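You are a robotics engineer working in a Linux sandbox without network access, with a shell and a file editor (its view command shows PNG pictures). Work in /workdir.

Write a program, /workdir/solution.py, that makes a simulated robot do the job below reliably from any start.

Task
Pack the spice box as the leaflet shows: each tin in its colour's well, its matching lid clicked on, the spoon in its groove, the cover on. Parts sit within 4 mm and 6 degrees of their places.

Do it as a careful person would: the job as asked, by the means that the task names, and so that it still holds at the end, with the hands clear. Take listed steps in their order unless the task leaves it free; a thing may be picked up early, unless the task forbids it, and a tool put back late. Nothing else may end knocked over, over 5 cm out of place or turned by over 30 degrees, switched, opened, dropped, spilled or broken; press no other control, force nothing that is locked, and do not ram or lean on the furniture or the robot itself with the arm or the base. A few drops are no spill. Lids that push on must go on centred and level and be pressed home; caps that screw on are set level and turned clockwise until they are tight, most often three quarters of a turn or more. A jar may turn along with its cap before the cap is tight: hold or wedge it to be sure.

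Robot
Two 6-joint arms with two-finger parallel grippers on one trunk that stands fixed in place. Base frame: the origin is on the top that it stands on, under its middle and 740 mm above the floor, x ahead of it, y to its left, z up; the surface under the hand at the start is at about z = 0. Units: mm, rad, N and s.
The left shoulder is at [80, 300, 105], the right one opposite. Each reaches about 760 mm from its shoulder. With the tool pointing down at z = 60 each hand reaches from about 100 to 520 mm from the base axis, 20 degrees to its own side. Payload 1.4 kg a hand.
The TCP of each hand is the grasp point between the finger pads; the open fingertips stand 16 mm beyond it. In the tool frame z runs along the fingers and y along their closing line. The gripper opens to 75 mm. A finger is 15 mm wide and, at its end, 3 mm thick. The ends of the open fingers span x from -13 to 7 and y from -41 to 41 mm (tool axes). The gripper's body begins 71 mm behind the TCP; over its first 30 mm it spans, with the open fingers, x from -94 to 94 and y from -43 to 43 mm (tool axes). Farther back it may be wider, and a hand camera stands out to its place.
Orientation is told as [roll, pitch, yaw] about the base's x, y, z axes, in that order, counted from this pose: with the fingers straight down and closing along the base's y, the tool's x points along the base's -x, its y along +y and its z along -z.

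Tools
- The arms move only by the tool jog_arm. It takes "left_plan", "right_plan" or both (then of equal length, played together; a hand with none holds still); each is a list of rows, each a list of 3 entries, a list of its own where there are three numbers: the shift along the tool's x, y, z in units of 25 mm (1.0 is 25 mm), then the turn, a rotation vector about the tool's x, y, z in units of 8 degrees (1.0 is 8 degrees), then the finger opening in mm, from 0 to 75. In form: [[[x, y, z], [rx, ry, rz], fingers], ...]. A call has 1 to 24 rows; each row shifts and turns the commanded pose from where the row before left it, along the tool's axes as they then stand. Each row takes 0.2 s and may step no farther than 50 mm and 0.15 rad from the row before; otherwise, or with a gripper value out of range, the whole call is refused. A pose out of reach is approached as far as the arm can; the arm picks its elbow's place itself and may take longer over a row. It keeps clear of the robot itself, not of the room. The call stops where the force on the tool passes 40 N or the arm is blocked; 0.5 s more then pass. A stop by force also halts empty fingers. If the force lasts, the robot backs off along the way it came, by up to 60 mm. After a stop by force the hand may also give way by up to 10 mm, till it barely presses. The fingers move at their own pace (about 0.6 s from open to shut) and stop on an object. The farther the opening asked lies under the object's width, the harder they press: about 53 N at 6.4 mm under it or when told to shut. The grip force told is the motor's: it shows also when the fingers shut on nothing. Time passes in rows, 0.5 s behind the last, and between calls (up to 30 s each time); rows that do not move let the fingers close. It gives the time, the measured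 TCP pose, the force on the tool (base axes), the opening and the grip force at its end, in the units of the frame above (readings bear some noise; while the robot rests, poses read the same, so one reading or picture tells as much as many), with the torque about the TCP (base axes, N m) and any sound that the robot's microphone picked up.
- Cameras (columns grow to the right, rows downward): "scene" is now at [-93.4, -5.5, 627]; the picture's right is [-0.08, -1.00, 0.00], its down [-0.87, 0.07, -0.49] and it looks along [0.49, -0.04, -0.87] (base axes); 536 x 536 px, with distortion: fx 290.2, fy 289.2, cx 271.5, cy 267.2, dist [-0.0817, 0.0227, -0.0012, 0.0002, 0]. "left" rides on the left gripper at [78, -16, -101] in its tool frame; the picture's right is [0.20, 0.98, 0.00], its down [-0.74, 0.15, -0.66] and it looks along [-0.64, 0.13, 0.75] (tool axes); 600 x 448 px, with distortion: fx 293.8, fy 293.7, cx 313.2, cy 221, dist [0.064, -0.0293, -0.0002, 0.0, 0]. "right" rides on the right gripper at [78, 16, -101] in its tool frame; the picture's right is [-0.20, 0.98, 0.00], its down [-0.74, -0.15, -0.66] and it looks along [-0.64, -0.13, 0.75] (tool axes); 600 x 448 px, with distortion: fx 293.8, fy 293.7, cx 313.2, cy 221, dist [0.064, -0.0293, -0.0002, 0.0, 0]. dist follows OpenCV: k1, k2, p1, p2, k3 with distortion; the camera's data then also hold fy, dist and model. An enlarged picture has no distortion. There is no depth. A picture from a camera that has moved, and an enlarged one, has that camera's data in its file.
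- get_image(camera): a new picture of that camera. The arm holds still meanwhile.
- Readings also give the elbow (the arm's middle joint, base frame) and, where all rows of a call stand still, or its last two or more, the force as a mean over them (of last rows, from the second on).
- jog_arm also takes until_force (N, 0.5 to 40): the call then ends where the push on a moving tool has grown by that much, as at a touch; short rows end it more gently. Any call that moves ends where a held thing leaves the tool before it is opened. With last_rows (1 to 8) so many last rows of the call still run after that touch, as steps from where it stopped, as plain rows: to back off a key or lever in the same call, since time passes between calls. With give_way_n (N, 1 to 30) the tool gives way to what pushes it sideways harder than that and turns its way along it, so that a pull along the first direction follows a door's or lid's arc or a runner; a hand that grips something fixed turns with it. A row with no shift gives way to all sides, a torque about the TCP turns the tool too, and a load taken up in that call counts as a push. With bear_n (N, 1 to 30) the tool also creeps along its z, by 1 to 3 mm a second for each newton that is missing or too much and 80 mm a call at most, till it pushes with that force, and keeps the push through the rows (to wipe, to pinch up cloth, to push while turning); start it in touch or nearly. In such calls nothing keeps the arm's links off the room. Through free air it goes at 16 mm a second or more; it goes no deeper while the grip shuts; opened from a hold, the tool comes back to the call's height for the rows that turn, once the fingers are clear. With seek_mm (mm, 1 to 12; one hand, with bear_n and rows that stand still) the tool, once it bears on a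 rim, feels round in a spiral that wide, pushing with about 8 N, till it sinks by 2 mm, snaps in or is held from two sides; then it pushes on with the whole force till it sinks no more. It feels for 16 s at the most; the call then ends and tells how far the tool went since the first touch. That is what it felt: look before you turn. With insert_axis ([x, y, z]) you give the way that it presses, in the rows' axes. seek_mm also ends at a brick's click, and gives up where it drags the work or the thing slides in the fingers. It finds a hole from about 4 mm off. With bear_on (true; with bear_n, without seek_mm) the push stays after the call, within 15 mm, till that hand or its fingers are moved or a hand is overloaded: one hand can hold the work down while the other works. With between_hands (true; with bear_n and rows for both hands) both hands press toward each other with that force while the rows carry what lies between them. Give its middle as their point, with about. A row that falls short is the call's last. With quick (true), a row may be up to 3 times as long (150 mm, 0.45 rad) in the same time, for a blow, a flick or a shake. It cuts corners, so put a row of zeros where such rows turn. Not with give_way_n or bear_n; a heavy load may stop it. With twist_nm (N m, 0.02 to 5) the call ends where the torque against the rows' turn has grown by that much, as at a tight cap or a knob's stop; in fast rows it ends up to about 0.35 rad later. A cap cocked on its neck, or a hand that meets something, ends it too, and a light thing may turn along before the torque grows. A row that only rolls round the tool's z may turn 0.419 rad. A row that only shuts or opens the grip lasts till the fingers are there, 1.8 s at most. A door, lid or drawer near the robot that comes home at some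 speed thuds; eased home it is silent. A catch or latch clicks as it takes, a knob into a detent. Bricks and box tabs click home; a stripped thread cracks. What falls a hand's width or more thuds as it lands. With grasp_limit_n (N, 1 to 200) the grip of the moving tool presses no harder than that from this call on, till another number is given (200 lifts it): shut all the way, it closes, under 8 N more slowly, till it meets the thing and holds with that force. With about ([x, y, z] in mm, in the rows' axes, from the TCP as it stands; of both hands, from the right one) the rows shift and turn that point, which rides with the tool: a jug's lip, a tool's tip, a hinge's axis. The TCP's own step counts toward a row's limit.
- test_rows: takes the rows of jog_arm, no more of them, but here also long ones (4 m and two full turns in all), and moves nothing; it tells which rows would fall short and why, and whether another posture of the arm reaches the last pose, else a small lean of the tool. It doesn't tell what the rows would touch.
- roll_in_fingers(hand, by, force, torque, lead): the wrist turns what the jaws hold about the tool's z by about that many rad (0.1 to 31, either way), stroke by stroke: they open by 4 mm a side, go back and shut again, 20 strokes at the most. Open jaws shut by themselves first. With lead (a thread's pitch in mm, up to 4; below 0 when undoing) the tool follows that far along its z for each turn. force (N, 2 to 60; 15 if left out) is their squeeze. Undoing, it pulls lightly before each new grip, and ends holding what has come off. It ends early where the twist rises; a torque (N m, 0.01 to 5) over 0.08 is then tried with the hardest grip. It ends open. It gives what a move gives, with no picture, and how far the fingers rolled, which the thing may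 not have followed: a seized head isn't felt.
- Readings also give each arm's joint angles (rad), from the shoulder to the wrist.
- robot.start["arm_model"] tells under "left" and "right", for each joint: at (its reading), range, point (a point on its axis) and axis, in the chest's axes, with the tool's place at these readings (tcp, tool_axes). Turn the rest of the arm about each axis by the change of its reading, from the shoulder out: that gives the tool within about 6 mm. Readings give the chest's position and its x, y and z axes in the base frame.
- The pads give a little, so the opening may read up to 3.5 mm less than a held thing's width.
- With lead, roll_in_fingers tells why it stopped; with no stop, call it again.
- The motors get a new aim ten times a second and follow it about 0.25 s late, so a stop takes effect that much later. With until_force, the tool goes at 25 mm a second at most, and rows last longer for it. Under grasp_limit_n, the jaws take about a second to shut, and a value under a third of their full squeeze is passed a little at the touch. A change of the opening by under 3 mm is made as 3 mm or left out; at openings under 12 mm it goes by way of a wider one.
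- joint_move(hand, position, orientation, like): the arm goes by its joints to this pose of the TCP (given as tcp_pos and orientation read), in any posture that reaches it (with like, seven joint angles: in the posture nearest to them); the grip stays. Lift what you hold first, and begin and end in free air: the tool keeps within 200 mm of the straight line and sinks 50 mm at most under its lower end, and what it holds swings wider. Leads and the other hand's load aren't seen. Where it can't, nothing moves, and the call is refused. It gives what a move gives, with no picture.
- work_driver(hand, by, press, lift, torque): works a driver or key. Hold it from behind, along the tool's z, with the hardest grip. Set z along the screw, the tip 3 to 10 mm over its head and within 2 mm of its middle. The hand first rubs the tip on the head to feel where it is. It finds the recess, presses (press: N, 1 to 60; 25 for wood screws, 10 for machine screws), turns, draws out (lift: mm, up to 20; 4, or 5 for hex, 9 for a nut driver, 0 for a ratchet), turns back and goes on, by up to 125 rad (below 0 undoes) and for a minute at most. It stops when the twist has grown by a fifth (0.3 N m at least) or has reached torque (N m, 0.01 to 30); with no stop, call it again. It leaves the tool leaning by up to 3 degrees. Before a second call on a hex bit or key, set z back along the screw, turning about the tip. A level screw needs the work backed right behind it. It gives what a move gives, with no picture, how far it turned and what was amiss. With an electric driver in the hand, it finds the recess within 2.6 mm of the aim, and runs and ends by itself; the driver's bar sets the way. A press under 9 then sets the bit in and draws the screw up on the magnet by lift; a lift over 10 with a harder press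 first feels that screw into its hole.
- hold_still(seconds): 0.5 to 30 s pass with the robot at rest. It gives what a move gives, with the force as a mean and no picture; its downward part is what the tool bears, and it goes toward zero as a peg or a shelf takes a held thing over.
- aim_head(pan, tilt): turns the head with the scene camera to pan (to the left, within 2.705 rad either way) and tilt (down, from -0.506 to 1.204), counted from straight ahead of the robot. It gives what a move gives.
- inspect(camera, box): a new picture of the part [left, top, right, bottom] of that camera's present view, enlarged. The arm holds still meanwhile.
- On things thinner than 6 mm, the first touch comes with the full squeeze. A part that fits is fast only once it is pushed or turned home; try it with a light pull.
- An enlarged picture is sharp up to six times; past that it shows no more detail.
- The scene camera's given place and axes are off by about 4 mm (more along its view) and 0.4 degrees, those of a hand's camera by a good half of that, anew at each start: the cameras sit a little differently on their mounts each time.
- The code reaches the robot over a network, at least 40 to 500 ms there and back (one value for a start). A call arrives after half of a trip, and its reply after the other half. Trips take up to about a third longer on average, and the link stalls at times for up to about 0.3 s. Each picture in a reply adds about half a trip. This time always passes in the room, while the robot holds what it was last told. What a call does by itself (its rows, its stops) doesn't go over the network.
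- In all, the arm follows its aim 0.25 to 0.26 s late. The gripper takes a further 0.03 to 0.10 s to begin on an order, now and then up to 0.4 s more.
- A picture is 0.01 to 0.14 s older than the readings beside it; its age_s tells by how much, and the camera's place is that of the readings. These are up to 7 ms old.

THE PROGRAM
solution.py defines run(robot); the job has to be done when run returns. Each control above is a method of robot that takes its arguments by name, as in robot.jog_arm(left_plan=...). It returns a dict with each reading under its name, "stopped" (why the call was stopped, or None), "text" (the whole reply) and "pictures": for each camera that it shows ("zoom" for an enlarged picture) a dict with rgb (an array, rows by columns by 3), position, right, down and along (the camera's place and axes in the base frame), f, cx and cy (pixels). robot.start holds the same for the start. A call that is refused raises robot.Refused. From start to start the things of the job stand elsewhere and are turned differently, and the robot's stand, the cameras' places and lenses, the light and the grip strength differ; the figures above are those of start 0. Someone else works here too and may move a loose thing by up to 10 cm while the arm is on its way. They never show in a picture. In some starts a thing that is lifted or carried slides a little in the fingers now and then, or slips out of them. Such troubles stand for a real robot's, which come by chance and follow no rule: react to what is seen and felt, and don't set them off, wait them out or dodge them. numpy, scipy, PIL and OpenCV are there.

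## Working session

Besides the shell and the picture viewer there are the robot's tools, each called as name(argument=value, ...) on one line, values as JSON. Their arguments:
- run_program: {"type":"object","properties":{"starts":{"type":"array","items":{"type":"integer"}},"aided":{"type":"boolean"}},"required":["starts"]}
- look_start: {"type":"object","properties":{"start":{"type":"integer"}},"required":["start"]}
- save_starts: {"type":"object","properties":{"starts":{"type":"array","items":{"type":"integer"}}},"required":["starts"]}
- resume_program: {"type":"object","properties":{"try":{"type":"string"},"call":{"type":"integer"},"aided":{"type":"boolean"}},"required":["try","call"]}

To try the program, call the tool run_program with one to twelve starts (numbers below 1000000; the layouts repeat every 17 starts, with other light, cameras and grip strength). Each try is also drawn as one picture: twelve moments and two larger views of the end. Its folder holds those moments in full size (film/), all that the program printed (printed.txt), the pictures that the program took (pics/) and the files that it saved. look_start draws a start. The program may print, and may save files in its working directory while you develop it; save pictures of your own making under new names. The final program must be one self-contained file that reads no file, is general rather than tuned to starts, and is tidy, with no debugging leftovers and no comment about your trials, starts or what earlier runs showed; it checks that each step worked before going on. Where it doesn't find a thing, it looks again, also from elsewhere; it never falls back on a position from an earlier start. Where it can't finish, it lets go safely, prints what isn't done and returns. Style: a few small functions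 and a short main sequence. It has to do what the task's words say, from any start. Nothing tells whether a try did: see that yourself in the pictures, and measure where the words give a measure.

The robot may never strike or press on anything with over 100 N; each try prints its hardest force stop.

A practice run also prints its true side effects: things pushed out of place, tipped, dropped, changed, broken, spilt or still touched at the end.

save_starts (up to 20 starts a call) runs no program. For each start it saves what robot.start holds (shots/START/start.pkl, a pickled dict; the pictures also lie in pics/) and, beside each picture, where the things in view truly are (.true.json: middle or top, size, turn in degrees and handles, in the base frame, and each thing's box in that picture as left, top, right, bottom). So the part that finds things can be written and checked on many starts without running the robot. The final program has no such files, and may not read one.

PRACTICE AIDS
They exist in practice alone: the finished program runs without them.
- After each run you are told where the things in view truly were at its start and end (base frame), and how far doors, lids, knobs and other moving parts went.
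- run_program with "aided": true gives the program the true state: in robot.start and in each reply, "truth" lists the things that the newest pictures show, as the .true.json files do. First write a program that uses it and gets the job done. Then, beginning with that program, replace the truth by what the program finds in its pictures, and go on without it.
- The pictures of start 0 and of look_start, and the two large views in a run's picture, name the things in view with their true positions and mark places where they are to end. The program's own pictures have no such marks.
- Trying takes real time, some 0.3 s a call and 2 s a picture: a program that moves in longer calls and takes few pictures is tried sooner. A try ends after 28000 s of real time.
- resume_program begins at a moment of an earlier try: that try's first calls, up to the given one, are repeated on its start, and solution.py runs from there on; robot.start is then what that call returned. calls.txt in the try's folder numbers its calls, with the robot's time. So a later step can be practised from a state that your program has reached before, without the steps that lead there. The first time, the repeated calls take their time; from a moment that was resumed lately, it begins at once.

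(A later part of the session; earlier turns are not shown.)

```bash
cd /workdir && cat src/p3*
```

```text
# ---------------------------------------------------------------- seeing

TONES = np.float32([[0.33, 1.5, -0.75], [0.33, -1.5, -0.75], [0.33, 0, 1.5]])  # to brightness and two hues


def sample(image, uv):
    flat = np.float32(uv).reshape(-1, 2)
    values = cv2.remap(image, np.resize(flat, (len(flat) // 500 + 1, 500, 2)), None, cv2.INTER_LINEAR)
    return values.reshape(-1, *image.shape[2:])[:len(flat)].reshape(*uv.shape[:-1], *image.shape[2:])


def exposure(colour):
    """The brightness of the table, judged from all pixels with its hue or that of the wood."""
    levels = []
    for paint in (PAINT["table"], PAINT["wood"]):
        ratio = colour[::4, ::4].reshape(-1, 3) / paint
        levels += list(ratio.mean(1)[ratio.std(1) < 0.05 * ratio.mean(1)])
    return np.median(levels) if levels else 1.0


class View:
    """A picture with its camera's pose; clear tells which pixels nothing is known to hide."""

    def __init__(self, picture, pose, balance):
        self.pose, self.focal, self.centre = pose, picture["f"], np.array([picture["cx"], picture["cy"]])
        colour = cv2.GaussianBlur(np.float32(picture["rgb"] / balance), (0, 0), 0.7)
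        self.colour = colour / np.float32(exposure(colour[:len(colour) // 2]))
        self.tone = np.log(self.colour + 0.15) @ TONES
        self.clear = np.ones(colour.shape[:2], np.float32)
        self.maps = {}

    def project(self, points):
        local = (points - self.pose[:3, 3]) @ self.pose[:3, :3]
        return local[..., :2] / np.maximum(local[..., 2:], 5) * self.focal + self.centre

    def without(self, solids, margin=3):
        """The same view with these convex solids blanked out."""
        view = copy(self)
        view.clear = self.clear.copy()
        for points in solids:
            depth = (points - self.pose[:3, 3]) @ self.pose[:3, 2] - 5
            ahead, behind = np.flatnonzero(depth > 0), np.flatnonzero(depth <= 0)
            cuts = [(points[a] * depth[b] - points[b] * depth[a]) / (depth[b] - depth[a]) for a in ahead for b in behind]
            if len(ahead):
                hull = cv2.convexHull(np.int32(self.project(np.array([*points[ahead], *cuts]))))
                cv2.fillConvexPoly(view.clear, hull, 0)
                cv2.polylines(view.clear, [hull], True, 0, 2 * margin)
        return view

    def unlikeness(self, name):
        """How far each pixel is from a paint in any likely shade; 1 is barely alike."""
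        if name not in self.maps:
            paint = np.float32(PAINT[name])
            shade = np.clip(self.colour @ paint / (paint @ paint), 0.55, 1.5)
            self.maps[name] = norm(self.colour - shade[..., None] * paint, axis=2) / (0.06 + 0.4 * paint.std())
        return self.maps[name]

    def likeness(self, name, uv):
        return np.exp(-sample(self.unlikeness(name), uv) ** 2)

    def model(self, thing, pose):
        return thing.model(carry(inv(pose), position(self.pose)))

    def outline(self, edges, poses):
        """The edges' pixels at these poses, and the unit steps from there into their paint."""
        rotations, origins = np.swapaxes(poses[..., :3, :3], -1, -2), poses[..., None, :3, 3]
        points = edges[:, :3] @ rotations + origins
        uv = self.project(points)
        along = unit(self.project(points + edges[:, 3:] @ rotations) - uv)
        return uv, along[..., ::-1] * [1, -1]


def contrast(view, model, poses, width, outside=1):
    """For each pose, how well the paints show inside the model's edges, less this share of what shows outside."""
    total, count = 0, 0
    for paint in PAINT.keys() & model:
        edges = model[paint]
        uv, inward = view.outline(edges, poses)
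        step = inward * (width * view.focal / norm(poses[:, :3, 3] - view.pose[:3, 3], axis=1))[:, None, None]
        seen = sample(view.clear, uv + step) * sample(view.clear, uv - step)
        total += ((view.likeness(paint, uv + step) - outside * view.likeness(paint, uv - step)) * seen).sum(1)
        count += (seen.sum(1) + len(edges)) / 2
    return total / count


def trace(view, paint, uv, inward, steps):
    """How much each step inward from each pixel looks like an edge of this paint, and whether it is unhidden."""
    across, along = inward[:, None], inward[:, None, ::-1] * [2, -2]
    probes = uv[:, None] + steps[:, None] * across
    change = sum(sample(view.tone, probes + k * along + across) - sample(view.tone, probes + k * along - across) for k in (-1, 0, 1))
    power = (change ** 2).sum(2)
    merit = (power >= maximum_filter1d(power, 7)) * power / (power + 0.06)
    if paint in PAINT:
        merit *= 0.6 + 0.4 * (view.likeness(paint, probes + 3 * across) - view.likeness(paint, probes - 3 * across))
    else:
        merit *= 0.6
    seen = minimum_filter1d(sample(view.clear, probes), 7) > 0.99
    return np.stack([merit * seen, seen])


Fit = namedtuple("Fit", "pose share count")
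Find = namedtuple("Find", "thing score pose")


def fit(view, model, pose, spread):
    """Move a model onto its edges. spread holds the likely errors of pose, in mm and degrees about
    its own axes. Tells the share of the unhidden edge points that agree, and their count."""
    scale, state, random = np.r_[spread[:3], np.radians(spread[3:])], np.zeros(6), np.random.default_rng(0)
    edges, paints = np.vstack(list(model.values())), np.repeat(list(model), [len(part) for part in model.values()])

    def placed(state):
        return pose @ frame(state[:3] * scale[:3], turn(state[3:] * scale[3:]))

    for pixels in (12, 4, 1.5):
        uv, inward = view.outline(edges, placed(state))
        slopes = np.transpose([((view.outline(edges, placed(state + step))[0] - uv) * inward).sum(1) for step in np.eye(6) / 100]) * 100
        steps = np.arange(-3 * pixels - 3, 3 * pixels + 3.1, 0.5)
        merit, seen = np.concatenate([trace(view, paint, uv[paints == paint], inward[paints == paint], steps) for paint in model], axis=1)
        shown = seen[:, len(steps) // 2] > 0
        if shown.sum() < 6:
            return Fit(pose, 0, 0)
        merit, slopes, shifts = merit[shown], slopes[shown], np.zeros((1, 6))
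        for width in (pixels, pixels / 2, pixels / 4):
            blur = max(width / 4, 0.8)
            nearness = np.max([np.roll(merit, k, 1) * np.exp(-(k / blur) ** 2 / 8) for k in range(-int(5 * blur), int(5 * blur) + 1)], axis=0)
            spreading = np.linalg.cholesky(inv(slopes.T @ slopes / len(slopes) / width ** 2 * 2 + np.eye(6) / 2))
            shifts = np.r_[shifts, shifts[random.integers(len(shifts), size=1500)] + random.normal(size=(1500, 6)) @ spreading.T]
            columns = np.clip(np.rint((shifts @ slopes.T - steps[0]) * 2).astype(int), 0, len(steps) - 1)
            scores = nearness[np.arange(len(slopes)), columns].sum(1) - 0.5 * ((state + shifts) ** 2).sum(1)
            shifts = shifts[np.argsort(-scores)[:30]]
        state = state + shifts[0]
    shift = shifts[0]
    state = state - shift
    for _ in range(6):
        pull = merit * np.exp(-(steps - (slopes @ shift)[:, None]) ** 2 / 2)
        weighted = slopes.T / (pull.sum(1) + 0.2) * 2
        shift = np.linalg.solve(weighted * pull.sum(1) @ slopes + np.eye(6), weighted @ (pull @ steps) - state)
    count = int((pull.max(1) > 0.15).sum())
    return Fit(placed(state + shift), count / len(pull), count)


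def refit(view, thing, pose, spread):
    """Fit a thing near a pose; if it matches badly there, try a little to each side too."""
    def attempt(start):
        return fit(view, view.model(thing, start), start, spread)

    found = attempt(pose)
    if 0 < found.share < 0.6:
        found = max([found] + [attempt(pose @ frame(shift)) for shift in arc(1.8 * spread[0], 0, 6)[:, :3]], key=lambda one: one.count)
    return found


def showing(view, thing, pose, outside=1):
    """How well the picture shows the thing at this pose, from 0 to 1."""
    return contrast(view, view.model(thing, pose), pose[None], 2.5, outside)[0]


def recognised(view, thing, found, kin):
    """Whether a fit is good, and the colour there is not rather that of another of its kin."""
    score = showing(view, thing, found.pose)
    if found.share < 0.4 or found.share + 2 * score < 0.8:
        return False
    return score > 0.35 or 2 * showing(view, thing, found.pose, 0) > max(showing(view, other, found.pose, 0) for other in kin)


def bare(view, spot):
    """Whether nothing but the table shows round a spot."""
    uv = view.project(spot + lathe((10, 0), (20, 0), (30, 0)))
    covered = (view.likeness("table", uv) < 0.2) * sample(view.clear, uv)
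    return covered.mean() < 0.12


def glimpse(view, thing, typical, poses, width):
    """The same, but roughly and for many poses at which it looks as at a typical one."""
    return contrast(view, {paint: edges[::2] for paint, edges in view.model(thing, typical).items()}, poses, width)


def find_box(view, box, guess, spread=(50, 50, 12, 3, 3, 12)):
    """Search at random round the guess for poses that bring each well near its colour, then fit."""
    random = np.random.default_rng(0)
    scale, steps = np.r_[spread[:3], np.radians(spread[3:])], np.zeros((1, 6))
    rings = [(cv2.distanceTransform(np.uint8((view.unlikeness(paint) > 1) | (view.clear == 0)), cv2.DIST_L2, 3), patch)
             for paint, patch in box.patches().items()]
    for pixels in (20, 10, 5, 3, 2):
        steps = steps[random.integers(len(steps), size=2000)] + random.normal(size=(2000, 6)) * scale
        poses = guess @ nudges(steps)
        nearness = sum(sample(np.exp(-away / pixels), view.outline(ring, poses)[0]).sum(1) for away, ring in rings)
        order = np.argsort(-nearness)
        steps, scale = steps[order[:20]], np.minimum(scale, np.array([0.5, 0.5, 0.4, 0.002, 0.002, 0.004]) * pixels)
    return refit(view, box, poses[order[0]], (6, 6, 6, 2, 2, 2))


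def find_leaflet(views, leaflet, spots):
    """The pose, on or near one of these spots, at which all pictures together show the leaflet best."""
    poses = np.array([upright(spot) for spot in spots])
    for width, steps in ((10, block(*[range(-12, 13, 3)] * 2, np.arange(-0.08, 0.09, 0.02))), (4, np.zeros((1, 3)))):
        best = poses[np.argmax(sum(contrast(view, leaflet.model(None), poses, width) for view in views))]
        poses = np.array([best @ upright((x, y, 0), yaw) for x, y, yaw in steps])
    return best


def find(view, thing, spots, turns):
    """The thing's best fit among these spots to stand on and these turns."""
    spots = spots[norm(spots - position(view.pose), axis=1) < 420]
    facing = nudges(np.c_[spots, np.outer(heading((spots - position(view.pose)).T), UP)])
    marks = view.project(carry(facing, thing.marks))
    facing = facing[(view.likeness(thing.mark, marks) * sample(view.clear, marks)).mean(1) > 0.2]
    best = Find(thing, 0, None)
    for angles in turns if len(facing) else ():
        poses = facing @ tipped(thing.middle, *angles)
        scores = glimpse(view, thing, poses[len(poses) // 2], poses, 4)
        if scores.max() > max(best.score, thing.doubt / 2):
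            best = Find(thing, scores.max(), poses[scores.argmax()])
    if best.score == 0:
        return best
    found = refit(view, thing, best.pose, (5, 5, 3, 1, 1, 3))
    return Find(thing, showing(view, thing, found.pose) * found.share, found.pose)


def views_of(views, point):
    """Those views that show a point from near enough."""
    return [view for view in views if sample(view.clear, view.project(point[None]))[0] and norm(point - position(view.pose)) < 420]


def settle(views, thing, pose, tilt):
    """Search at random round a pose, tilting it or not, for the one that all pictures together show best."""
    random, middle = np.random.default_rng(0), frame(UP * thing.middle)
    views = views_of(views, position(pose @ middle))
    for size in (8, 6, 4, 3, 2, 1):
        steps = np.r_[np.zeros((1, 6)), random.normal(size=(300, 6)) * size * [1, 1, 1, tilt, tilt, 0.01]]
        poses = pose @ middle @ nudges(steps) @ inv(middle)
        scores = sum(glimpse(view, thing, pose, poses, 2 + size / 2) for view in views) / (len(views) + 1)
        pose = poses[np.argmax(scores)]
    return Find(thing, np.max(scores), pose)


def way_up(views, thing, pose):
    """The pose itself or, if the inner edges clearly speak for it, one of its doubles."""
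    def support(view, guess):
        found = refit(view, thing, guess, (3, 3, 3, 4, 4, 3))
        return found.share * (1 + fit(view, {"inner": view.model(thing, found.pose)["inner"]}, found.pose, [0.3] * 6).share)

    doubles = [pose @ double for double in thing.doubles]
    leads = [sum(support(view, double) - support(view, pose) - 0.17 for view in views_of(views, position(pose))) for double in doubles]
    return doubles[np.argmax(leads)] if max(leads, default=0) > 0 else pose


def find_all(views, thing, spots, turns, tilt):
    """The best finds of the single pictures, each settled in all of them."""
    finds = sorted((find(view, thing, spots, turns) for view in views), key=lambda one: -one.score)
    return [settle(views, thing, one.pose, tilt) for one in finds[:10] if one.score > 0]
```

```bash
cd /workdir && cat src/p4*
```

```text
# ---------------------------------------------------------------- the arms

JOINTS = [0, 1, 3, 4, 5, 6]
FRICTION = np.array([4.5, 12, 12, 9, 7, 9]) / 1000  # how far each joint trails its command, rad
STIFFNESS = np.array([80, 85, 75, 9, 10, 10]) * 1000  # N mm per rad


def camera_pose(picture):
    axes = np.transpose([picture["right"], picture["down"], picture["along"]])
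    return frame(picture["position"], Rotation.from_matrix(axes).as_matrix())


class Arm:
    """One arm. Its readings are off by a fixed angle in each joint; its methods work in true poses."""

    def __init__(self, robot, side):
        self.robot, self.side = robot, side
        model, chest = robot.start["arm_model"][side], np.array(robot.start["chest position"])
        self.rest, self.limits = np.array(model["at"])[JOINTS], np.array(model["range"])[JOINTS]
        self.points, self.axes = np.array(model["point"])[JOINTS] + chest, unit(np.array(model["axis"])[JOINTS])
        self.tool = frame(model["tcp"] + chest, Rotation.from_matrix(np.transpose(model["tool_axes"])).as_matrix())
        self.offsets, self.balance, self.grip, self.heard = np.zeros(6), None, 75, ""
        self.load, self.hold = None, None  # what the fingers hold, and its pose in the tool frame
        self.command, self.adrift, self.trail = self.tool, False, 0.75 * np.array([-FRICTION, FRICTION])
        self.note(robot.start)
        self.told_mount = self.mount = inv(self.forward(self.joints)[0]) @ camera_pose(robot.start["pictures"][side])

    def forward(self, joints):
        """The tool's pose at these joint angles, and its Jacobian."""
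        pose, points, axes = np.eye(4), [], []
        for point, axis, angle in zip(self.points, self.axes, joints - self.rest):
            points.append(carry(pose, point))
            axes.append(pose[:3, :3] @ axis)
            rotation = turn(axis * angle)
            pose = pose @ frame(point - rotation @ point, rotation)
        pose = pose @ self.tool
        return pose, np.c_[np.cross(axes, pose[:3, 3] - points), axes].T

    def solve(self, pose, joints):
        """The joint angles for a pose, starting from joints, and whether they reach it."""
        weight = np.array([1, 1, 1, 200, 200, 200])
        for _ in range(30):
            now, jacobian = self.forward(joints)
            miss, jacobian = gap(now, pose) * weight, jacobian * weight[:, None]
            if abs(miss).max() < 0.02:
                break
            jacobian *= np.clip(joints + np.sign(miss @ jacobian), *self.limits.T) != joints  # not those at their stops
            step = np.linalg.solve(jacobian.T @ jacobian + 25 * np.eye(6), jacobian.T @ miss)
            joints = np.clip(joints + step * min(1, 0.4 / abs(step).max()), *self.limits.T)
        return joints, abs(miss).max() < 0.5

    def note(self, reply):
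        self.reply, self.width, self.force = reply, reply[self.side + "_grip_width"], reply[self.side + "_wrist_force"]
        self.heard += str(reply.get("heard", ""))
        roll, pitch, yaw = np.degrees(reply[self.side + "_orientation"])
        told = hand_pose(reply[self.side + "_tcp_pos"], yaw, -pitch, roll)
        self.joints = self.solve(told, np.array(reply[self.side + "_joint angles"])[JOINTS])[0]

    @property
    def pose(self):
        return self.forward(self.joints + self.offsets)[0]

    def posture(self, pose):
        """The joint angles for a pose, and whether they reach it with the elbow bent and no joint at its stop."""
        joints, reached = self.solve(pose, np.r_[-heading(pose[:3, 3] - self.points[0]), self.rest[1:]])
        return joints, reached and joints[2] > 0.45 and abs(joints - self.offsets - self.limits.T).min() > 0.03

    def radius(self, pose):
        return norm((position(pose) - self.points[0])[:2])

    def over(self, pose, height):
        """A pose lifted to at least this height, and drawn toward the shoulder if it is out of reach there."""
        pose = raised(pose, max(0, height - pose[2, 3]))
        while self.radius(pose) > 380 and not self.posture(pose)[1]:
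            pose = frame(15 * unit((self.points[0] - position(pose)) * [1, 1, 0])) @ pose
        return pose

    def polar(self, pose):
        """A pose as radius and bearing from the shoulder, height, and the hand's angles against that bearing."""
        bearing = heading(position(pose) - self.points[0])
        return np.r_[self.radius(pose), bearing, pose[2, 3], hand_angles(upright((0, 0, 0), -bearing) @ pose)]

    def swing(self, start, end, reach):
        """Poses that lead in an arc from start to end, with the arm drawn in to this reach on the way."""
        start, end = self.polar(start), self.polar(end)
        way = [start]
        for stop in (np.r_[min(start[0], reach), start[1:]], np.r_[min(end[0], reach), end[1:]], end):
            count = int(np.ceil(norm((stop - way[-1]) * [1, stop[0], 1, 5, 5, 5]) / 38))
            way.extend(np.linspace(way[-1], stop, count + 1)[1:])
        shoulder = self.points[0] * [1, 1, 0]
        return [upright(shoulder, bearing) @ hand_pose((radius, 0, z), *angles) for radius, bearing, z, *angles in way]

    def outline(self, opening):
        """Points on the fingers, the gripper's body and the camera, in the tool frame."""
        body, *fingers = finger_solids(opening)
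        edges = [loop(solid[[0, 1, 5, 4, 6, 7, 3, 2]], 8)[:, :3] for solid in fingers]
        camera = position(self.mount) + block(*[(-16, 16)] * 3)
        return np.vstack([*edges, *fingers, body[:4], lathe((45, -71), (45, -110)), camera])

    def rows(self, commands):
        rows, last = [], self.command
        for command in commands:
            for pose in between(last, command, 45, 0.14):
                step, last = gap(np.eye(4), inv(last) @ pose), pose
                rows.append([list(step[:3] / 25), list(np.degrees(step[3:]) / 8), self.grip])
        return rows

    def allows(self, poses):
        """Whether the robot would go through these poses without meeting itself."""
        commands = [self.command] + [self.aim(self.posture(pose)[0] - self.offsets) for pose in poses[-24:]]
        steps = [gap(np.eye(4), inv(a) @ b) for a, b in zip(commands, commands[1:])]
        rows = [[list(step[:3] / 25), list(np.degrees(step[3:]) / 8), self.grip] for step in steps]
        return "would fall short" not in self.robot.test_rows(**{self.side + "_plan": rows})["text"]

    def send(self, rows):
        """Play rows; tells whether they all ran as given."""
        for first in range(0, len(rows), 24):
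            self.note(self.robot.jog_arm(**{self.side + "_plan": rows[first:first + 24]}))
            if self.reply["stopped"] or "out of reach" in self.reply["text"]:
                self.adrift, self.command = True, self.forward(self.joints)[0]
                return False
        return True

    def aim(self, joints, lift=0):
        """The command that makes the soft joints, at these angles, bear the load and lift it with this force."""
        if self.load:
            pose, jacobian = self.forward(joints + self.offsets)
            torques = jacobian.T @ np.r_[UP, np.cross(pose[:3, :3] @ position(self.hold), UP)]
            joints = joints + (self.load.weight + lift) * torques / STIFFNESS
        return self.forward(np.clip(joints, *(self.limits + [0.02, -0.02]).T))[0]

    def follow(self, commands):
        rows, self.command = self.rows(commands), commands[-1]
        return self.send(rows)

    def move(self, *poses, stride=40, touch=False):
        """Go in straight lines through the poses, leading each joint by what it is known to trail."""
        goal = turned = self.joints
        start, way, commands = self.pose, np.zeros(6), []
        for end in poses:
            for pose in between(start, end, stride, 0.13):
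                goal = self.solve(pose, goal + self.offsets)[0] - self.offsets
                way = np.clip(way + (goal - turned) / 0.002, -1, 1)
                lead = ((1 - way) * self.trail[0] + (1 + way) * self.trail[1]) / 2
                turned = goal
                commands.append(self.aim(goal + lead))
            start = end
        done = self.follow(commands)
        if done and not touch and not self.adrift:
            self.trail += 0.5 * (np.array([way == -1, way == 1]) * np.clip(goal - self.joints, -0.01, 0.01))
        self.dbg = way, goal - self.joints, lead
        return done

    def press(self, force):
        """Press the load straight down."""
        command = self.aim(self.joints, -force)
        return self.follow([*between(self.command, command, 8, 0.04), command])

    def fingers(self, opening):
        self.grip = opening
        self.follow([self.command])

    def anchor(self):
        """After a stop the commanded pose is unknown: set it anew, in free air."""
        if self.adrift:
            angles = np.radians(hand_angles(self.command))[::-1] * [1, -1, 1]
            with suppress(self.robot.Refused):
                self.note(self.robot.joint_move(hand=self.side, position=list(position(self.command)), orientation=list(angles)))
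                self.adrift = False

    def look(self, at=None, zoom=1):
        """Take a picture, enlarged round a point if one is given. The first, of the bare table,
        also tells the colour cast and the camera's seat."""
        lens = self.robot.start["pictures"][self.side]
        size = np.array(lens["rgb"].shape[1::-1])
        corner = (0, 0)
        if zoom > 1:
            ray = carry(inv(self.pose @ self.mount), at)
            corner = np.clip(ray[:2] / ray[2] * lens["f"] + [lens["cx"], lens["cy"]] - size / zoom / 2, 0, size - size / zoom)
        box = [int(edge) for edge in (*corner, *(corner + size / zoom))]
        picture = self.robot.inspect(camera=self.side, box=box)["pictures"]["zoom"]
        self.joints = self.solve(camera_pose(picture) @ inv(self.told_mount), self.joints)[0]
        if self.balance is None:
            self.balance = np.median(picture["rgb"][:150].reshape(-1, 3), axis=0)
            fingers = fit(View(picture, self.mount, self.balance), finger_model(self.width), np.eye(4), (3, 2, 3, 0.2, 0.2, 0.2))
            self.mount = inv(fingers.pose) @ self.mount
        return View(picture, self.pose @ self.mount, self.balance).without(carry(self.pose, finger_solids(self.width)))


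def calibrate(arms, sightings):
    """Set each arm's joint offsets so that all sightings (arm, view, joints, box pose) agree on the box."""
    marks = np.array([(*well, 28) for well in WELLS.values()])
    pixels = [view.project(carry(box, marks)) for _, view, _, box in sightings]
    guess = upright(sightings[0][3][:3, 3] * [1, 1, 0], heading(sightings[0][3][:3, 0]))
    spread = np.r_[np.tile([0.04] * 6 + [0.5] * 3 + [0.003] * 3, 2), 50, 50, 1.5, 0.002, 0.002, 0.2]

    def misses(state):
        errors, rows = (state * spread).reshape(5, 6), [state]
        for (arm, view, joints, _), seen in zip(sightings, pixels):
            k = 2 * arms.index(arm)
            view.pose = arm.forward(joints + errors[k])[0] @ nudge(arm.mount, errors[k + 1])
            rows.append((view.project(carry(nudge(guess, errors[4]), marks)) - seen).ravel() / 0.7)
        return np.concatenate(rows)

    errors = (least_squares(misses, np.zeros(30), loss="soft_l1").x * spread).reshape(5, 6)
    for k, arm in enumerate(arms):
        arm.offsets, arm.mount = errors[2 * k], nudge(arm.mount, errors[2 * k + 1])
    return nudge(guess, errors[4])
```

```bash
cd /workdir && cat src/p5*
```

```text
# ---------------------------------------------------------------- the job

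# Where each hand goes to look over the table: position, yaw and lean. It waits at the last.
LOOKOUTS = {
    "left": [((170, 130, 180), -58, 5), ((100, 140, 140), -25, 0), ((330, 200, 170), -20, 10), ((340, 110, 170), 0, 15),
             ((400, 150, 150), -60, 20), ((500, 270, 140), 10, 20), ((470, 380, 140), 20, 20), ((230, 320, 160), 55, 10),
             ((300, 330, 200), 5, 10)],
    "right": [((150, -170, 180), 55, 5), ((150, -140, 160), 10, 10), ((330, -20, 160), 15, 15), ((340, 40, 160), 50, 20),
              ((420, 20, 150), 60, 30), ((300, -200, 180), 30, 10), ((500, -320, 140), -55, 30), ((300, -410, 160), -60, 10),
              ((210, -310, 140), -55, 10), ((300, -310, 200), 0, 10)],
}
HOVER = 45
ODD_LEANS = (35, 0, 40, -10, 45, -20, 50, -30, -40, 60, -50, 70, -60, -70, 78, -78, 85, -85)  # for things that stand far, near or fallen


class Bench:
    """The arms and all that is known to stand on the table."""

    def __init__(self, robot):
        self.arms = self.left, self.right = Arm(robot, "left"), Arm(robot, "right")
        self.busy, self.table, self.lost_box = None, None, False
        self.posts = [Post(np.zeros(3), 60, 600)] + [Post(arm.points[0], 45, 250) for arm in self.arms]
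        self.box, self.cover, self.leaflet = Box(), Cover(), Leaflet("leaflet")
        self.parts = [kind(colour) for row in ROWS for kind in (Tin, Lid) for colour in row] + [Spoon(), self.cover]

    def others(self, *these):
        return [thing for thing in [self.leaflet, self.box, *self.parts] if thing.pose is not None and thing not in these]

    def around(self, thing, place):
        """What stands round a thing at this place, but not what it rests in."""
        return [other for other in self.others(thing) + self.posts if other.distance(carry(place, UP * thing.middle / 2)) > 3]

    # ---- moving

    def route(self, arm, goal):
        """Poses that lead to goal, just high enough to pass over everything, with the arm drawn in if need be."""
        points = arm.outline(max(arm.width, arm.grip))
        if arm.load:
            points = np.r_[points, loop(arm.load.solids(arm.hold)[0][:16], 12)[:, :3]]
        best, most = None, -np.inf
        for height, reach in product(range(60, 230, 10), (np.inf, 400)):
            way = arm.swing(arm.over(arm.pose, height), arm.over(goal, height), reach)
            swept = carry(np.array(way), points)
            room = min([15, swept[..., 2].min() - 32] + [thing.distance(swept).min() for thing in self.others(arm.load)])
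            if room > most + 1:
                best, most = way, room
            if most > 14:
                break
        return best + [goal]

    def travel(self, arm, goal):
        self.clear_for(arm)
        arm.anchor()
        arrived = arm.move(*self.route(arm, goal))
        if arm.load:
            self.check_hold(arm)
        if not arrived:
            raise Trouble(f"the {arm.side} arm was stopped on its way")

    def clear_for(self, arm):
        """Send the other arm to where it waits."""
        if self.busy not in (None, arm):
            self.travel(self.busy, hand_pose(*LOOKOUTS[self.busy.side][-1]))
        self.busy = arm

    def usable(self, arm, thing, place, hands, opening, costs=0, margin=1):
        """Numbers of those hand poses round the thing at place that are free and in reach, the roomiest and easiest first."""
        hands = np.array(hands)
        points, bearings = carry(hands, arm.outline(opening)), heading((position(hands) - arm.points[0]).T)
        easiest = Rotation.from_rotvec(np.outer(bearings, UP)) * Rotation.from_matrix(hand_pose(UP, 0, 20)[:3, :3])
        strain, rolled = abs((Rotation.from_matrix(hands[:, :3, :3]) * easiest.inv()).as_rotvec()[:, 2]), abs(hands[:, 2, 1])
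        free = (points[..., 2].min(1) > thing.bottom(place)) & (strain < 1.8) & (rolled < 0.75)
        if not free.any():
            return
        around = self.around(thing, place)
        room = np.min([other.distance(points).min(1) for other in around], axis=0)
        sights = np.linspace(position(hands @ arm.mount), position(place) + UP * thing.grip.height / 2, 31)[1::2]
        blind = np.min([other.distance(sights).min(0) for other in around], axis=0) < 0
        for k in np.argsort(8 * strain + 6 * blind + 10 * rolled + costs - np.minimum(room, 14)):
            if free[k] and room[k] > margin and arm.posture(raised(hands[k], HOVER))[1] and arm.posture(hands[k])[1]:
                yield k

    def landings(self, arm, thing, hold, goals):
        """Poses in which the arm can set the thing down, goal by goal."""
        for goal in goals:
            poses = [goal @ upright((0, 0, 0), spin) for spin in np.radians(thing.spins)]
            yield from (poses[k] for k in self.usable(arm, thing, goal, [pose @ inv(hold) for pose in poses], thing.grip.width + thing.slack))

    def passable(self, arm, hand):
        """Whether the arm gets to this pose without meeting the robot, and with some room to spare."""
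        self.clear_for(arm)
        around = [frame(shift) @ hand for shift in arc(10, -5, 4)[:, :3]]
        return arm.allows(self.route(arm, raised(hand, HOVER)) + around + [raised(hand, HOVER + 15)])

    def plan(self, arm, thing, leans, goals, margin):
        """A hand pose for taking the thing so that it can be brought to one of the goals, and its pose in that hand."""
        arm.grip = thing.grip.opening
        for lean in leans:
            hands, holds = zip(*[(thing.pose @ hand, hold) for hand, hold in thing.grasps(lean)])
            askew = np.array([norm(gap(thing.pose, hand @ hold)[3:]) for hand, hold in zip(hands, holds)])
            for k in islice(self.usable(arm, thing, thing.pose, hands, arm.grip, 30 * askew, margin), 10):
                if next(self.landings(arm, thing, holds[k], goals), None) is not None and self.passable(arm, hands[k]):
                    return hands[k], holds[k]
        return None

    def choose(self, thing):
        """How to take a thing, with room to spare if possible: the arm, the plan, and what is to follow."""
        arms = sorted(self.arms, key=lambda arm: arm.radius(thing.pose))
        ranks = [[(arm, thing.leans + ODD_LEANS, goals, self.set_down) for arm in arms] for goals in thing.resting(self.free_places(thing))]
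        if not thing.tilted:
            ranks[0].insert(0, (self.left, thing.leans, [self.box.pose @ thing.seat], self.seat))
        for options, margin in product(ranks, (6, 1)):
            for arm, leans, goals, sequel in options:
                plan = self.plan(arm, thing, leans, goals, margin)
                if plan:
                    return arm, plan, sequel
        return thing.lose("is out of both hands' reach")

    def free_places(self, thing):
        """Bare places on the table that both arms reach, the roomiest first."""
        yaw = heading(self.box.pose[:3, 0])
        places = [upright(spot, yaw) for spot in block(range(200, 340, 20), range(-160, 100, 20), self.table[:1, 2])]
        points = np.array([loop(thing.solids(place)[0][:16], 12)[:, :3] for place in places])
        room = np.min([other.distance(points).min(1) for other in self.others(thing) + self.posts], axis=0)
        far = np.array([max(arm.radius(place) for arm in self.arms) for place in places])
        return [places[k] for k in np.argsort(0.2 * far - np.minimum(room, 45))[:5] if room[k] > 10]

    # ---- finding

    def vacant(self, spots, height, room):
        """Those spots over which there is this much room at this height."""
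        for other in self.others():
            spots = spots[other.distance(spots + UP * height) > room]
        return spots

    def spot(self, views, things, middle=0, radius=np.inf):
        """Find things that stand on the table. Where two claim one place, the better match has it."""
        for thing in things:
            thing.pose = None
        spots = self.vacant(self.table[norm(self.table - middle, axis=1) < radius], 0, 8)
        finds = []
        for view in views:
            view = view.without([big.solids(big.pose)[0] for big in (self.box, self.cover) if big.pose is not None], 0)
            finds += [find(view, thing, spots, thing.turns) for thing in things]
            view.maps.clear()
        finds = [one for one in finds if one.score > one.thing.doubt / 2]

        def support(one):
            agreeing = [other for other in finds if other.thing is one.thing and norm(position(other.pose - one.pose)) < 15]
            return sum(other.score for other in agreeing) / one.thing.doubt, one.score

        for one in sorted(finds, key=support, reverse=True):
            free = all(rival.distance(position(one.pose)) > 8 for rival in things if rival.pose is not None)
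            if one.thing.pose is None and support(one)[0] > 1 and free:
                one.thing.pose, one.thing.last = one.pose, position(one.pose)

    def tour(self):
        """Pictures from all lookouts, each with the arm that took it and its joint angles."""
        shots = []
        for arm in self.arms:
            arm.anchor()
            arm.move(raised(arm.pose, 40))
        for arm in self.arms:
            arm.grip = 75
            for lookout in LOOKOUTS[arm.side]:
                self.travel(arm, hand_pose(*lookout))
                shots.append((arm, arm.look(), arm.joints))
        return shots

    def survey(self):
        """Look over the whole table, calibrate both arms on the box, and find the parts."""
        shots = self.tour()
        best = max((find_box(view, self.box, upright(position(view.pose) * [1, 1, 0])) for _, view, _ in shots), key=lambda one: one.count)
        fits = [find_box(view, self.box, level(best.pose)) for _, view, _ in shots]
        sightings = [(*shot, found.pose) for shot, found in zip(shots, fits) if found.share > 0.8 and found.count > 250]
        if {arm for arm, *_ in sightings} != set(self.arms):
            raise Trouble("the box is not to be seen")
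        self.box.pose = calibrate(self.arms, sightings)
        self.table = block(range(30, 740, 4), range(-520, 520, 4), [self.box.pose[2, 3]])
        for arm, view, joints in shots:
            view.pose = arm.forward(joints + arm.offsets)[0] @ arm.mount
        views = [view for _, view, _ in shots]
        self.leaflet.pose = find_leaflet(views, self.leaflet, block(range(300, 740, 12), range(-300, 520, 12), self.table[:1, 2]))
        self.take_stock(views)

    def take_stock(self, views):
        """Find the parts that are not yet packed. One that does not show is taken to be where it was last seen."""
        loose = {part: part.pose for part in self.parts if not part.packed}
        self.spot(views, [self.cover])
        self.spot(views, [part for part in loose if part is not self.cover])
        for part, pose in loose.items():
            part.pose = pose if part.pose is None else part.pose

    def spot_anywhere(self, views, thing):
        """Find a part that may have come to rest at any tilt, also on the box, in it, or on the cover."""
        thing.pose = None
        tops = [carry(big.pose, block(range(-130, 131, 4), range(-112, 113, 4), [big.shape[0][3] - 4]))
                for big in (self.box, self.cover) if big.pose is not None]
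        spots = self.vacant(np.vstack([self.table, *tops]), thing.middle, thing.middle * 0.7 - 3)
        seats = carry(self.box.pose, [(x, y, thing.seat[2, 3] + z) for x, y in (*WELLS.values(), thing.seat[:2, 3]) for z in (0, 4, 8)])
        twins = [other.solids(other.pose)[0] for other in self.others() if thing.colour and other.colour == thing.colour and not other.packed]
        rings = [carry(self.box.pose, lathe((27, 28), centre=well)) for colour, well in WELLS.items() if colour == thing.colour]
        finds = find_all([view.without(twins, 0) for view in views], thing, np.r_[spots, seats], thing.turns, 0)
        finds += find_all([view.without(twins + rings, 0) for view in views], thing, spots, thing.tumbles, 0.03)

        def merit(one):
            sunk = thing.bottom(one.pose) < self.table[0, 2] - 13
            buried = len(self.vacant(position(one.pose)[None] + one.pose[:3, 2] * thing.middle, 0, -8)) == 0
            tried = sum(norm(position(one.pose) - guess) < 20 for guess in thing.guesses)
            tumbled, far = one.pose[2, 2] < 0.99, norm(position(one.pose) - thing.last) / 300
            return one.score / 2 ** (0.3 * tumbled + far + tried + 2 * (sunk or buried))

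        if not finds:
            raise Trouble(f"the {thing.name} is not to be seen")
        thing.pose = way_up(views, thing, max(finds, key=merit).pose)
        thing.guesses.append(position(thing.pose))

    def search(self, thing):
        """Look over the table again, for a missing part and for any that have been moved."""
        views = [view for _, view, _ in self.tour()]
        self.take_stock(views)
        self.spot_anywhere(views, thing)

    def place_box(self, pose):
        self.box.pose = pose
        for part in self.box.contents:
            part.pose = pose @ part.seat

    def sight_box(self, view):
        """Measure from close by where the box stands."""
        found = refit(view, self.box, level(self.box.pose), (3, 3, 2, 0.3, 0.3, 0.5))
        if found.share < 0.5:
            self.lost_box = True
            raise Trouble("the box is not where it was")
        self.place_box(found.pose)

    def search_box(self):
        fits = [find_box(view, self.box, level(self.box.pose), (60, 60, 2, 0.3, 0.3, 15)) for _, view, _ in self.tour()]
        self.place_box(max(fits, key=lambda one: one.count * one.share ** 3).pose)
        self.lost_box = False

    # ---- handling

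    def check_hold(self, arm):
        arm.load.last = position(arm.pose)
        if abs(arm.width - arm.load.grip.width) > 5:
            lost, arm.load = arm.load, None
            lost.lose("is not in the fingers")

    def look_at_load(self, arm):
        """Measure how the load sits in the fingers; returns the picture with the load blanked out."""
        self.check_hold(arm)
        pose = arm.pose @ arm.hold
        view = arm.look(position(pose), arm.load.zoom)
        found = refit(view, arm.load, pose, (4, 4, 4, 4, 4, 3))
        arm.hold = inv(arm.pose) @ found.pose
        return view.without(arm.load.opaque(found.pose))

    def look_at(self, arm, thing):
        """Measure from close by where a thing stands."""
        view = arm.look(position(thing.pose), thing.zoom)
        sight = line(position(view.pose), position(thing.pose), 20)[:-3, :3]
        for other in self.around(thing, thing.pose):
            if other in self.parts and other.distance(sight).min() < 20:
                view = view.without(other.opaque(other.pose))
        found = refit(view, thing, thing.pose, (5, 5, 4, 5, 5, 5) if thing.tilted else (5, 5, 4, 1.5, 1.5, 2))
        if not recognised(view, thing, found, [part for part in self.parts if type(part) is type(thing)]):
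            self.spot([arm.look()], [thing], position(thing.pose), 140)
            raise Trouble(f"the {thing.name} is not where it was")
        thing.pose = way_up([view], thing, found.pose) if thing.guesses else found.pose
        if thing.pose is not found.pose:
            raise Trouble(f"the {thing.name} lies another way up")

    def pick(self, arm, thing, hand, hold):
        grasp = inv(thing.handle) @ hand
        self.travel(arm, raised(hand, HOVER))
        for height in (25, 0, 0):
            self.look_at(arm, thing)
            goal = drawn_up(thing.handle @ grasp, height)
            if height == 0 and norm(gap(arm.pose, goal)[:3]) < 2.5:
                break
            if not arm.move(goal, stride=15):
                raise Trouble(f"the arm was stopped at the {thing.name}")
            if arm.force[2] > 18:
                thing.lose("has something in its way")
        arm.fingers(0)
        arm.load, arm.hold = thing, hold
        self.check_hold(arm)
        thing.guesses.clear()
        arm.move(raised(arm.pose, 25), stride=15)
        self.look_at_load(arm)

    def approach(self, arm, goals):
        """Bring the load over the first goal in reach, turned as suits the hand best; returns that pose, if any."""
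        for landing in self.landings(arm, arm.load, arm.hold, goals):
            if self.passable(arm, landing @ inv(arm.hold)):
                self.travel(arm, raised(landing, HOVER) @ inv(arm.hold))
                return landing
        return None

    def let_go(self, arm):
        self.check_hold(arm)
        thing, arm.load, pose = arm.load, None, arm.pose @ arm.hold
        thing.pose = level(pose) if pose[2, 2] > 0.85 else None
        arm.move(arm.pose, touch=True)
        arm.fingers(arm.width + thing.slack)
        if arm.width < arm.grip - 2:  # wedged against the box, which would come along
            arm.fingers(arm.width - 3)
        arm.move(drawn_up(arm.pose, HOVER), stride=15)

    def set_down(self, arm):
        """Put the load on a free place or, failing that, back where it was."""
        thing = arm.load
        place = self.approach(arm, chain(*thing.resting(self.free_places(thing))))
        taken = place is None or not (bare(self.look_at_load(arm), position(place)) or thing.tilted)
        if taken:
            place = thing.pose
            self.travel(arm, raised(place, HOVER) @ inv(arm.hold))
        arm.move(raised(place, 12) @ inv(arm.hold), stride=15)
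        arm.move(raised(place, -8) @ inv(arm.hold), stride=4, touch=True)
        self.let_go(arm)
        if taken:
            self.search(thing)

    def line_up(self, arm, seat):
        """Steer the load by sight to just over its seat in the box."""
        for height in (15, 6, 5, 5):
            self.sight_box(self.look_at_load(arm))
            goal = raised(self.box.pose @ seat, arm.load.depth + height)
            miss = gap(arm.pose @ arm.hold, goal)
            if norm(miss[:2]) < 1.5 and abs(miss[2]) < 4:
                break
            arm.move(goal @ inv(arm.hold), stride=15)

    def press_home(self, arm, seat):
        """Lower the load into its seat and tell whether it is home. A lid is pressed until it clicks."""
        def sunk():
            return gap(seat, arm.pose @ arm.hold)[2] < 4.5

        arm.heard = ""
        arm.move(raised(seat, -3) @ inv(arm.hold), stride=4, touch=True)
        for force in arm.load.pushes:
            if "snap" in arm.heard or force > 20 and not sunk() or not arm.press(force):
                break
        arm.move(arm.pose, touch=True)
        return "snap" in arm.heard if isinstance(arm.load, Lid) else sunk()

    def seat(self, arm):
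        """Put the load into the box, in up to three attempts."""
        thing = arm.load
        landing = self.approach(arm, [self.box.pose @ thing.seat])
        if landing is None:
            raise Trouble(f"the {thing.name} can't be brought to its seat as it is held")
        seat = inv(self.box.pose) @ landing
        for _ in range(3):
            self.line_up(arm, seat)
            if self.press_home(arm, self.box.pose @ seat):
                self.let_go(arm)
                return self.confirm(arm, thing, seat)
            arm.move(raised(self.box.pose @ seat, thing.depth + 15) @ inv(arm.hold), stride=10)
            arm.anchor()
        raise Trouble(f"the {thing.name} does not go home")

    def confirm(self, arm, thing, seat):
        """Check by sight that the part lies in its seat. A lid's click is proof enough."""
        thing.packed = True
        if not isinstance(thing, Lid):
            view = arm.look(position(thing.pose), thing.zoom)
            found = refit(view, thing, self.box.pose @ seat, (2, 2, 2, 2, 2, 2))
            box = refit(view.without(thing.opaque(found.pose)), self.box, self.box.pose, (2, 2, 2, 0.3, 0.3, 0.5))
            miss = gap(box.pose @ seat, found.pose)
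            if found.share < 0.4 or norm(miss[:2]) > thing.play or miss[2] > 6 or norm(miss[3:]) > 0.09:
                thing.pose, thing.packed = found.pose, False
                raise Trouble(f"the {thing.name} does not lie in its seat")
        self.box.contents.append(thing)

    def recover(self):
        """Put down whatever a hand still holds."""
        for arm in self.arms:
            if arm.load:
                arm.move(raised(arm.pose, 25), stride=15)
                self.set_down(arm)

    def advance(self, thing):
        """Bring a part to its seat or, if the left arm can't, to a place from where it can."""
        if self.lost_box:
            self.search_box()
        if thing.pose is None:
            self.search(thing)
        arm, plan, sequel = self.choose(thing)
        self.pick(arm, thing, *plan)
        sequel(arm)

    def pack(self, thing):
        for _ in range(10):
            try:
                self.recover()
                self.advance(thing)
            except Trouble as trouble:
                print(f"Trying again: {trouble}.")
            if thing.packed:
                return
        raise Trouble(f"the {thing.name} could not be packed")

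    def withdraw(self):
        """Leave the hands empty and clear of the table."""
        for step in (self.recover, self.recover, partial(self.clear_for, None)):
            with suppress(Trouble):
                step()


def run(robot):
    bench = Bench(robot)
    try:
        bench.survey()
        for part in bench.parts:
            bench.pack(part)
    except (Trouble, robot.Refused) as trouble:
        print(f"Giving up: {trouble}.")
    bench.withdraw()
    missing = [part.name for part in bench.parts if not part.packed]
    print("Not packed: " + ", ".join(missing) if missing else "The spice box is packed.")
```

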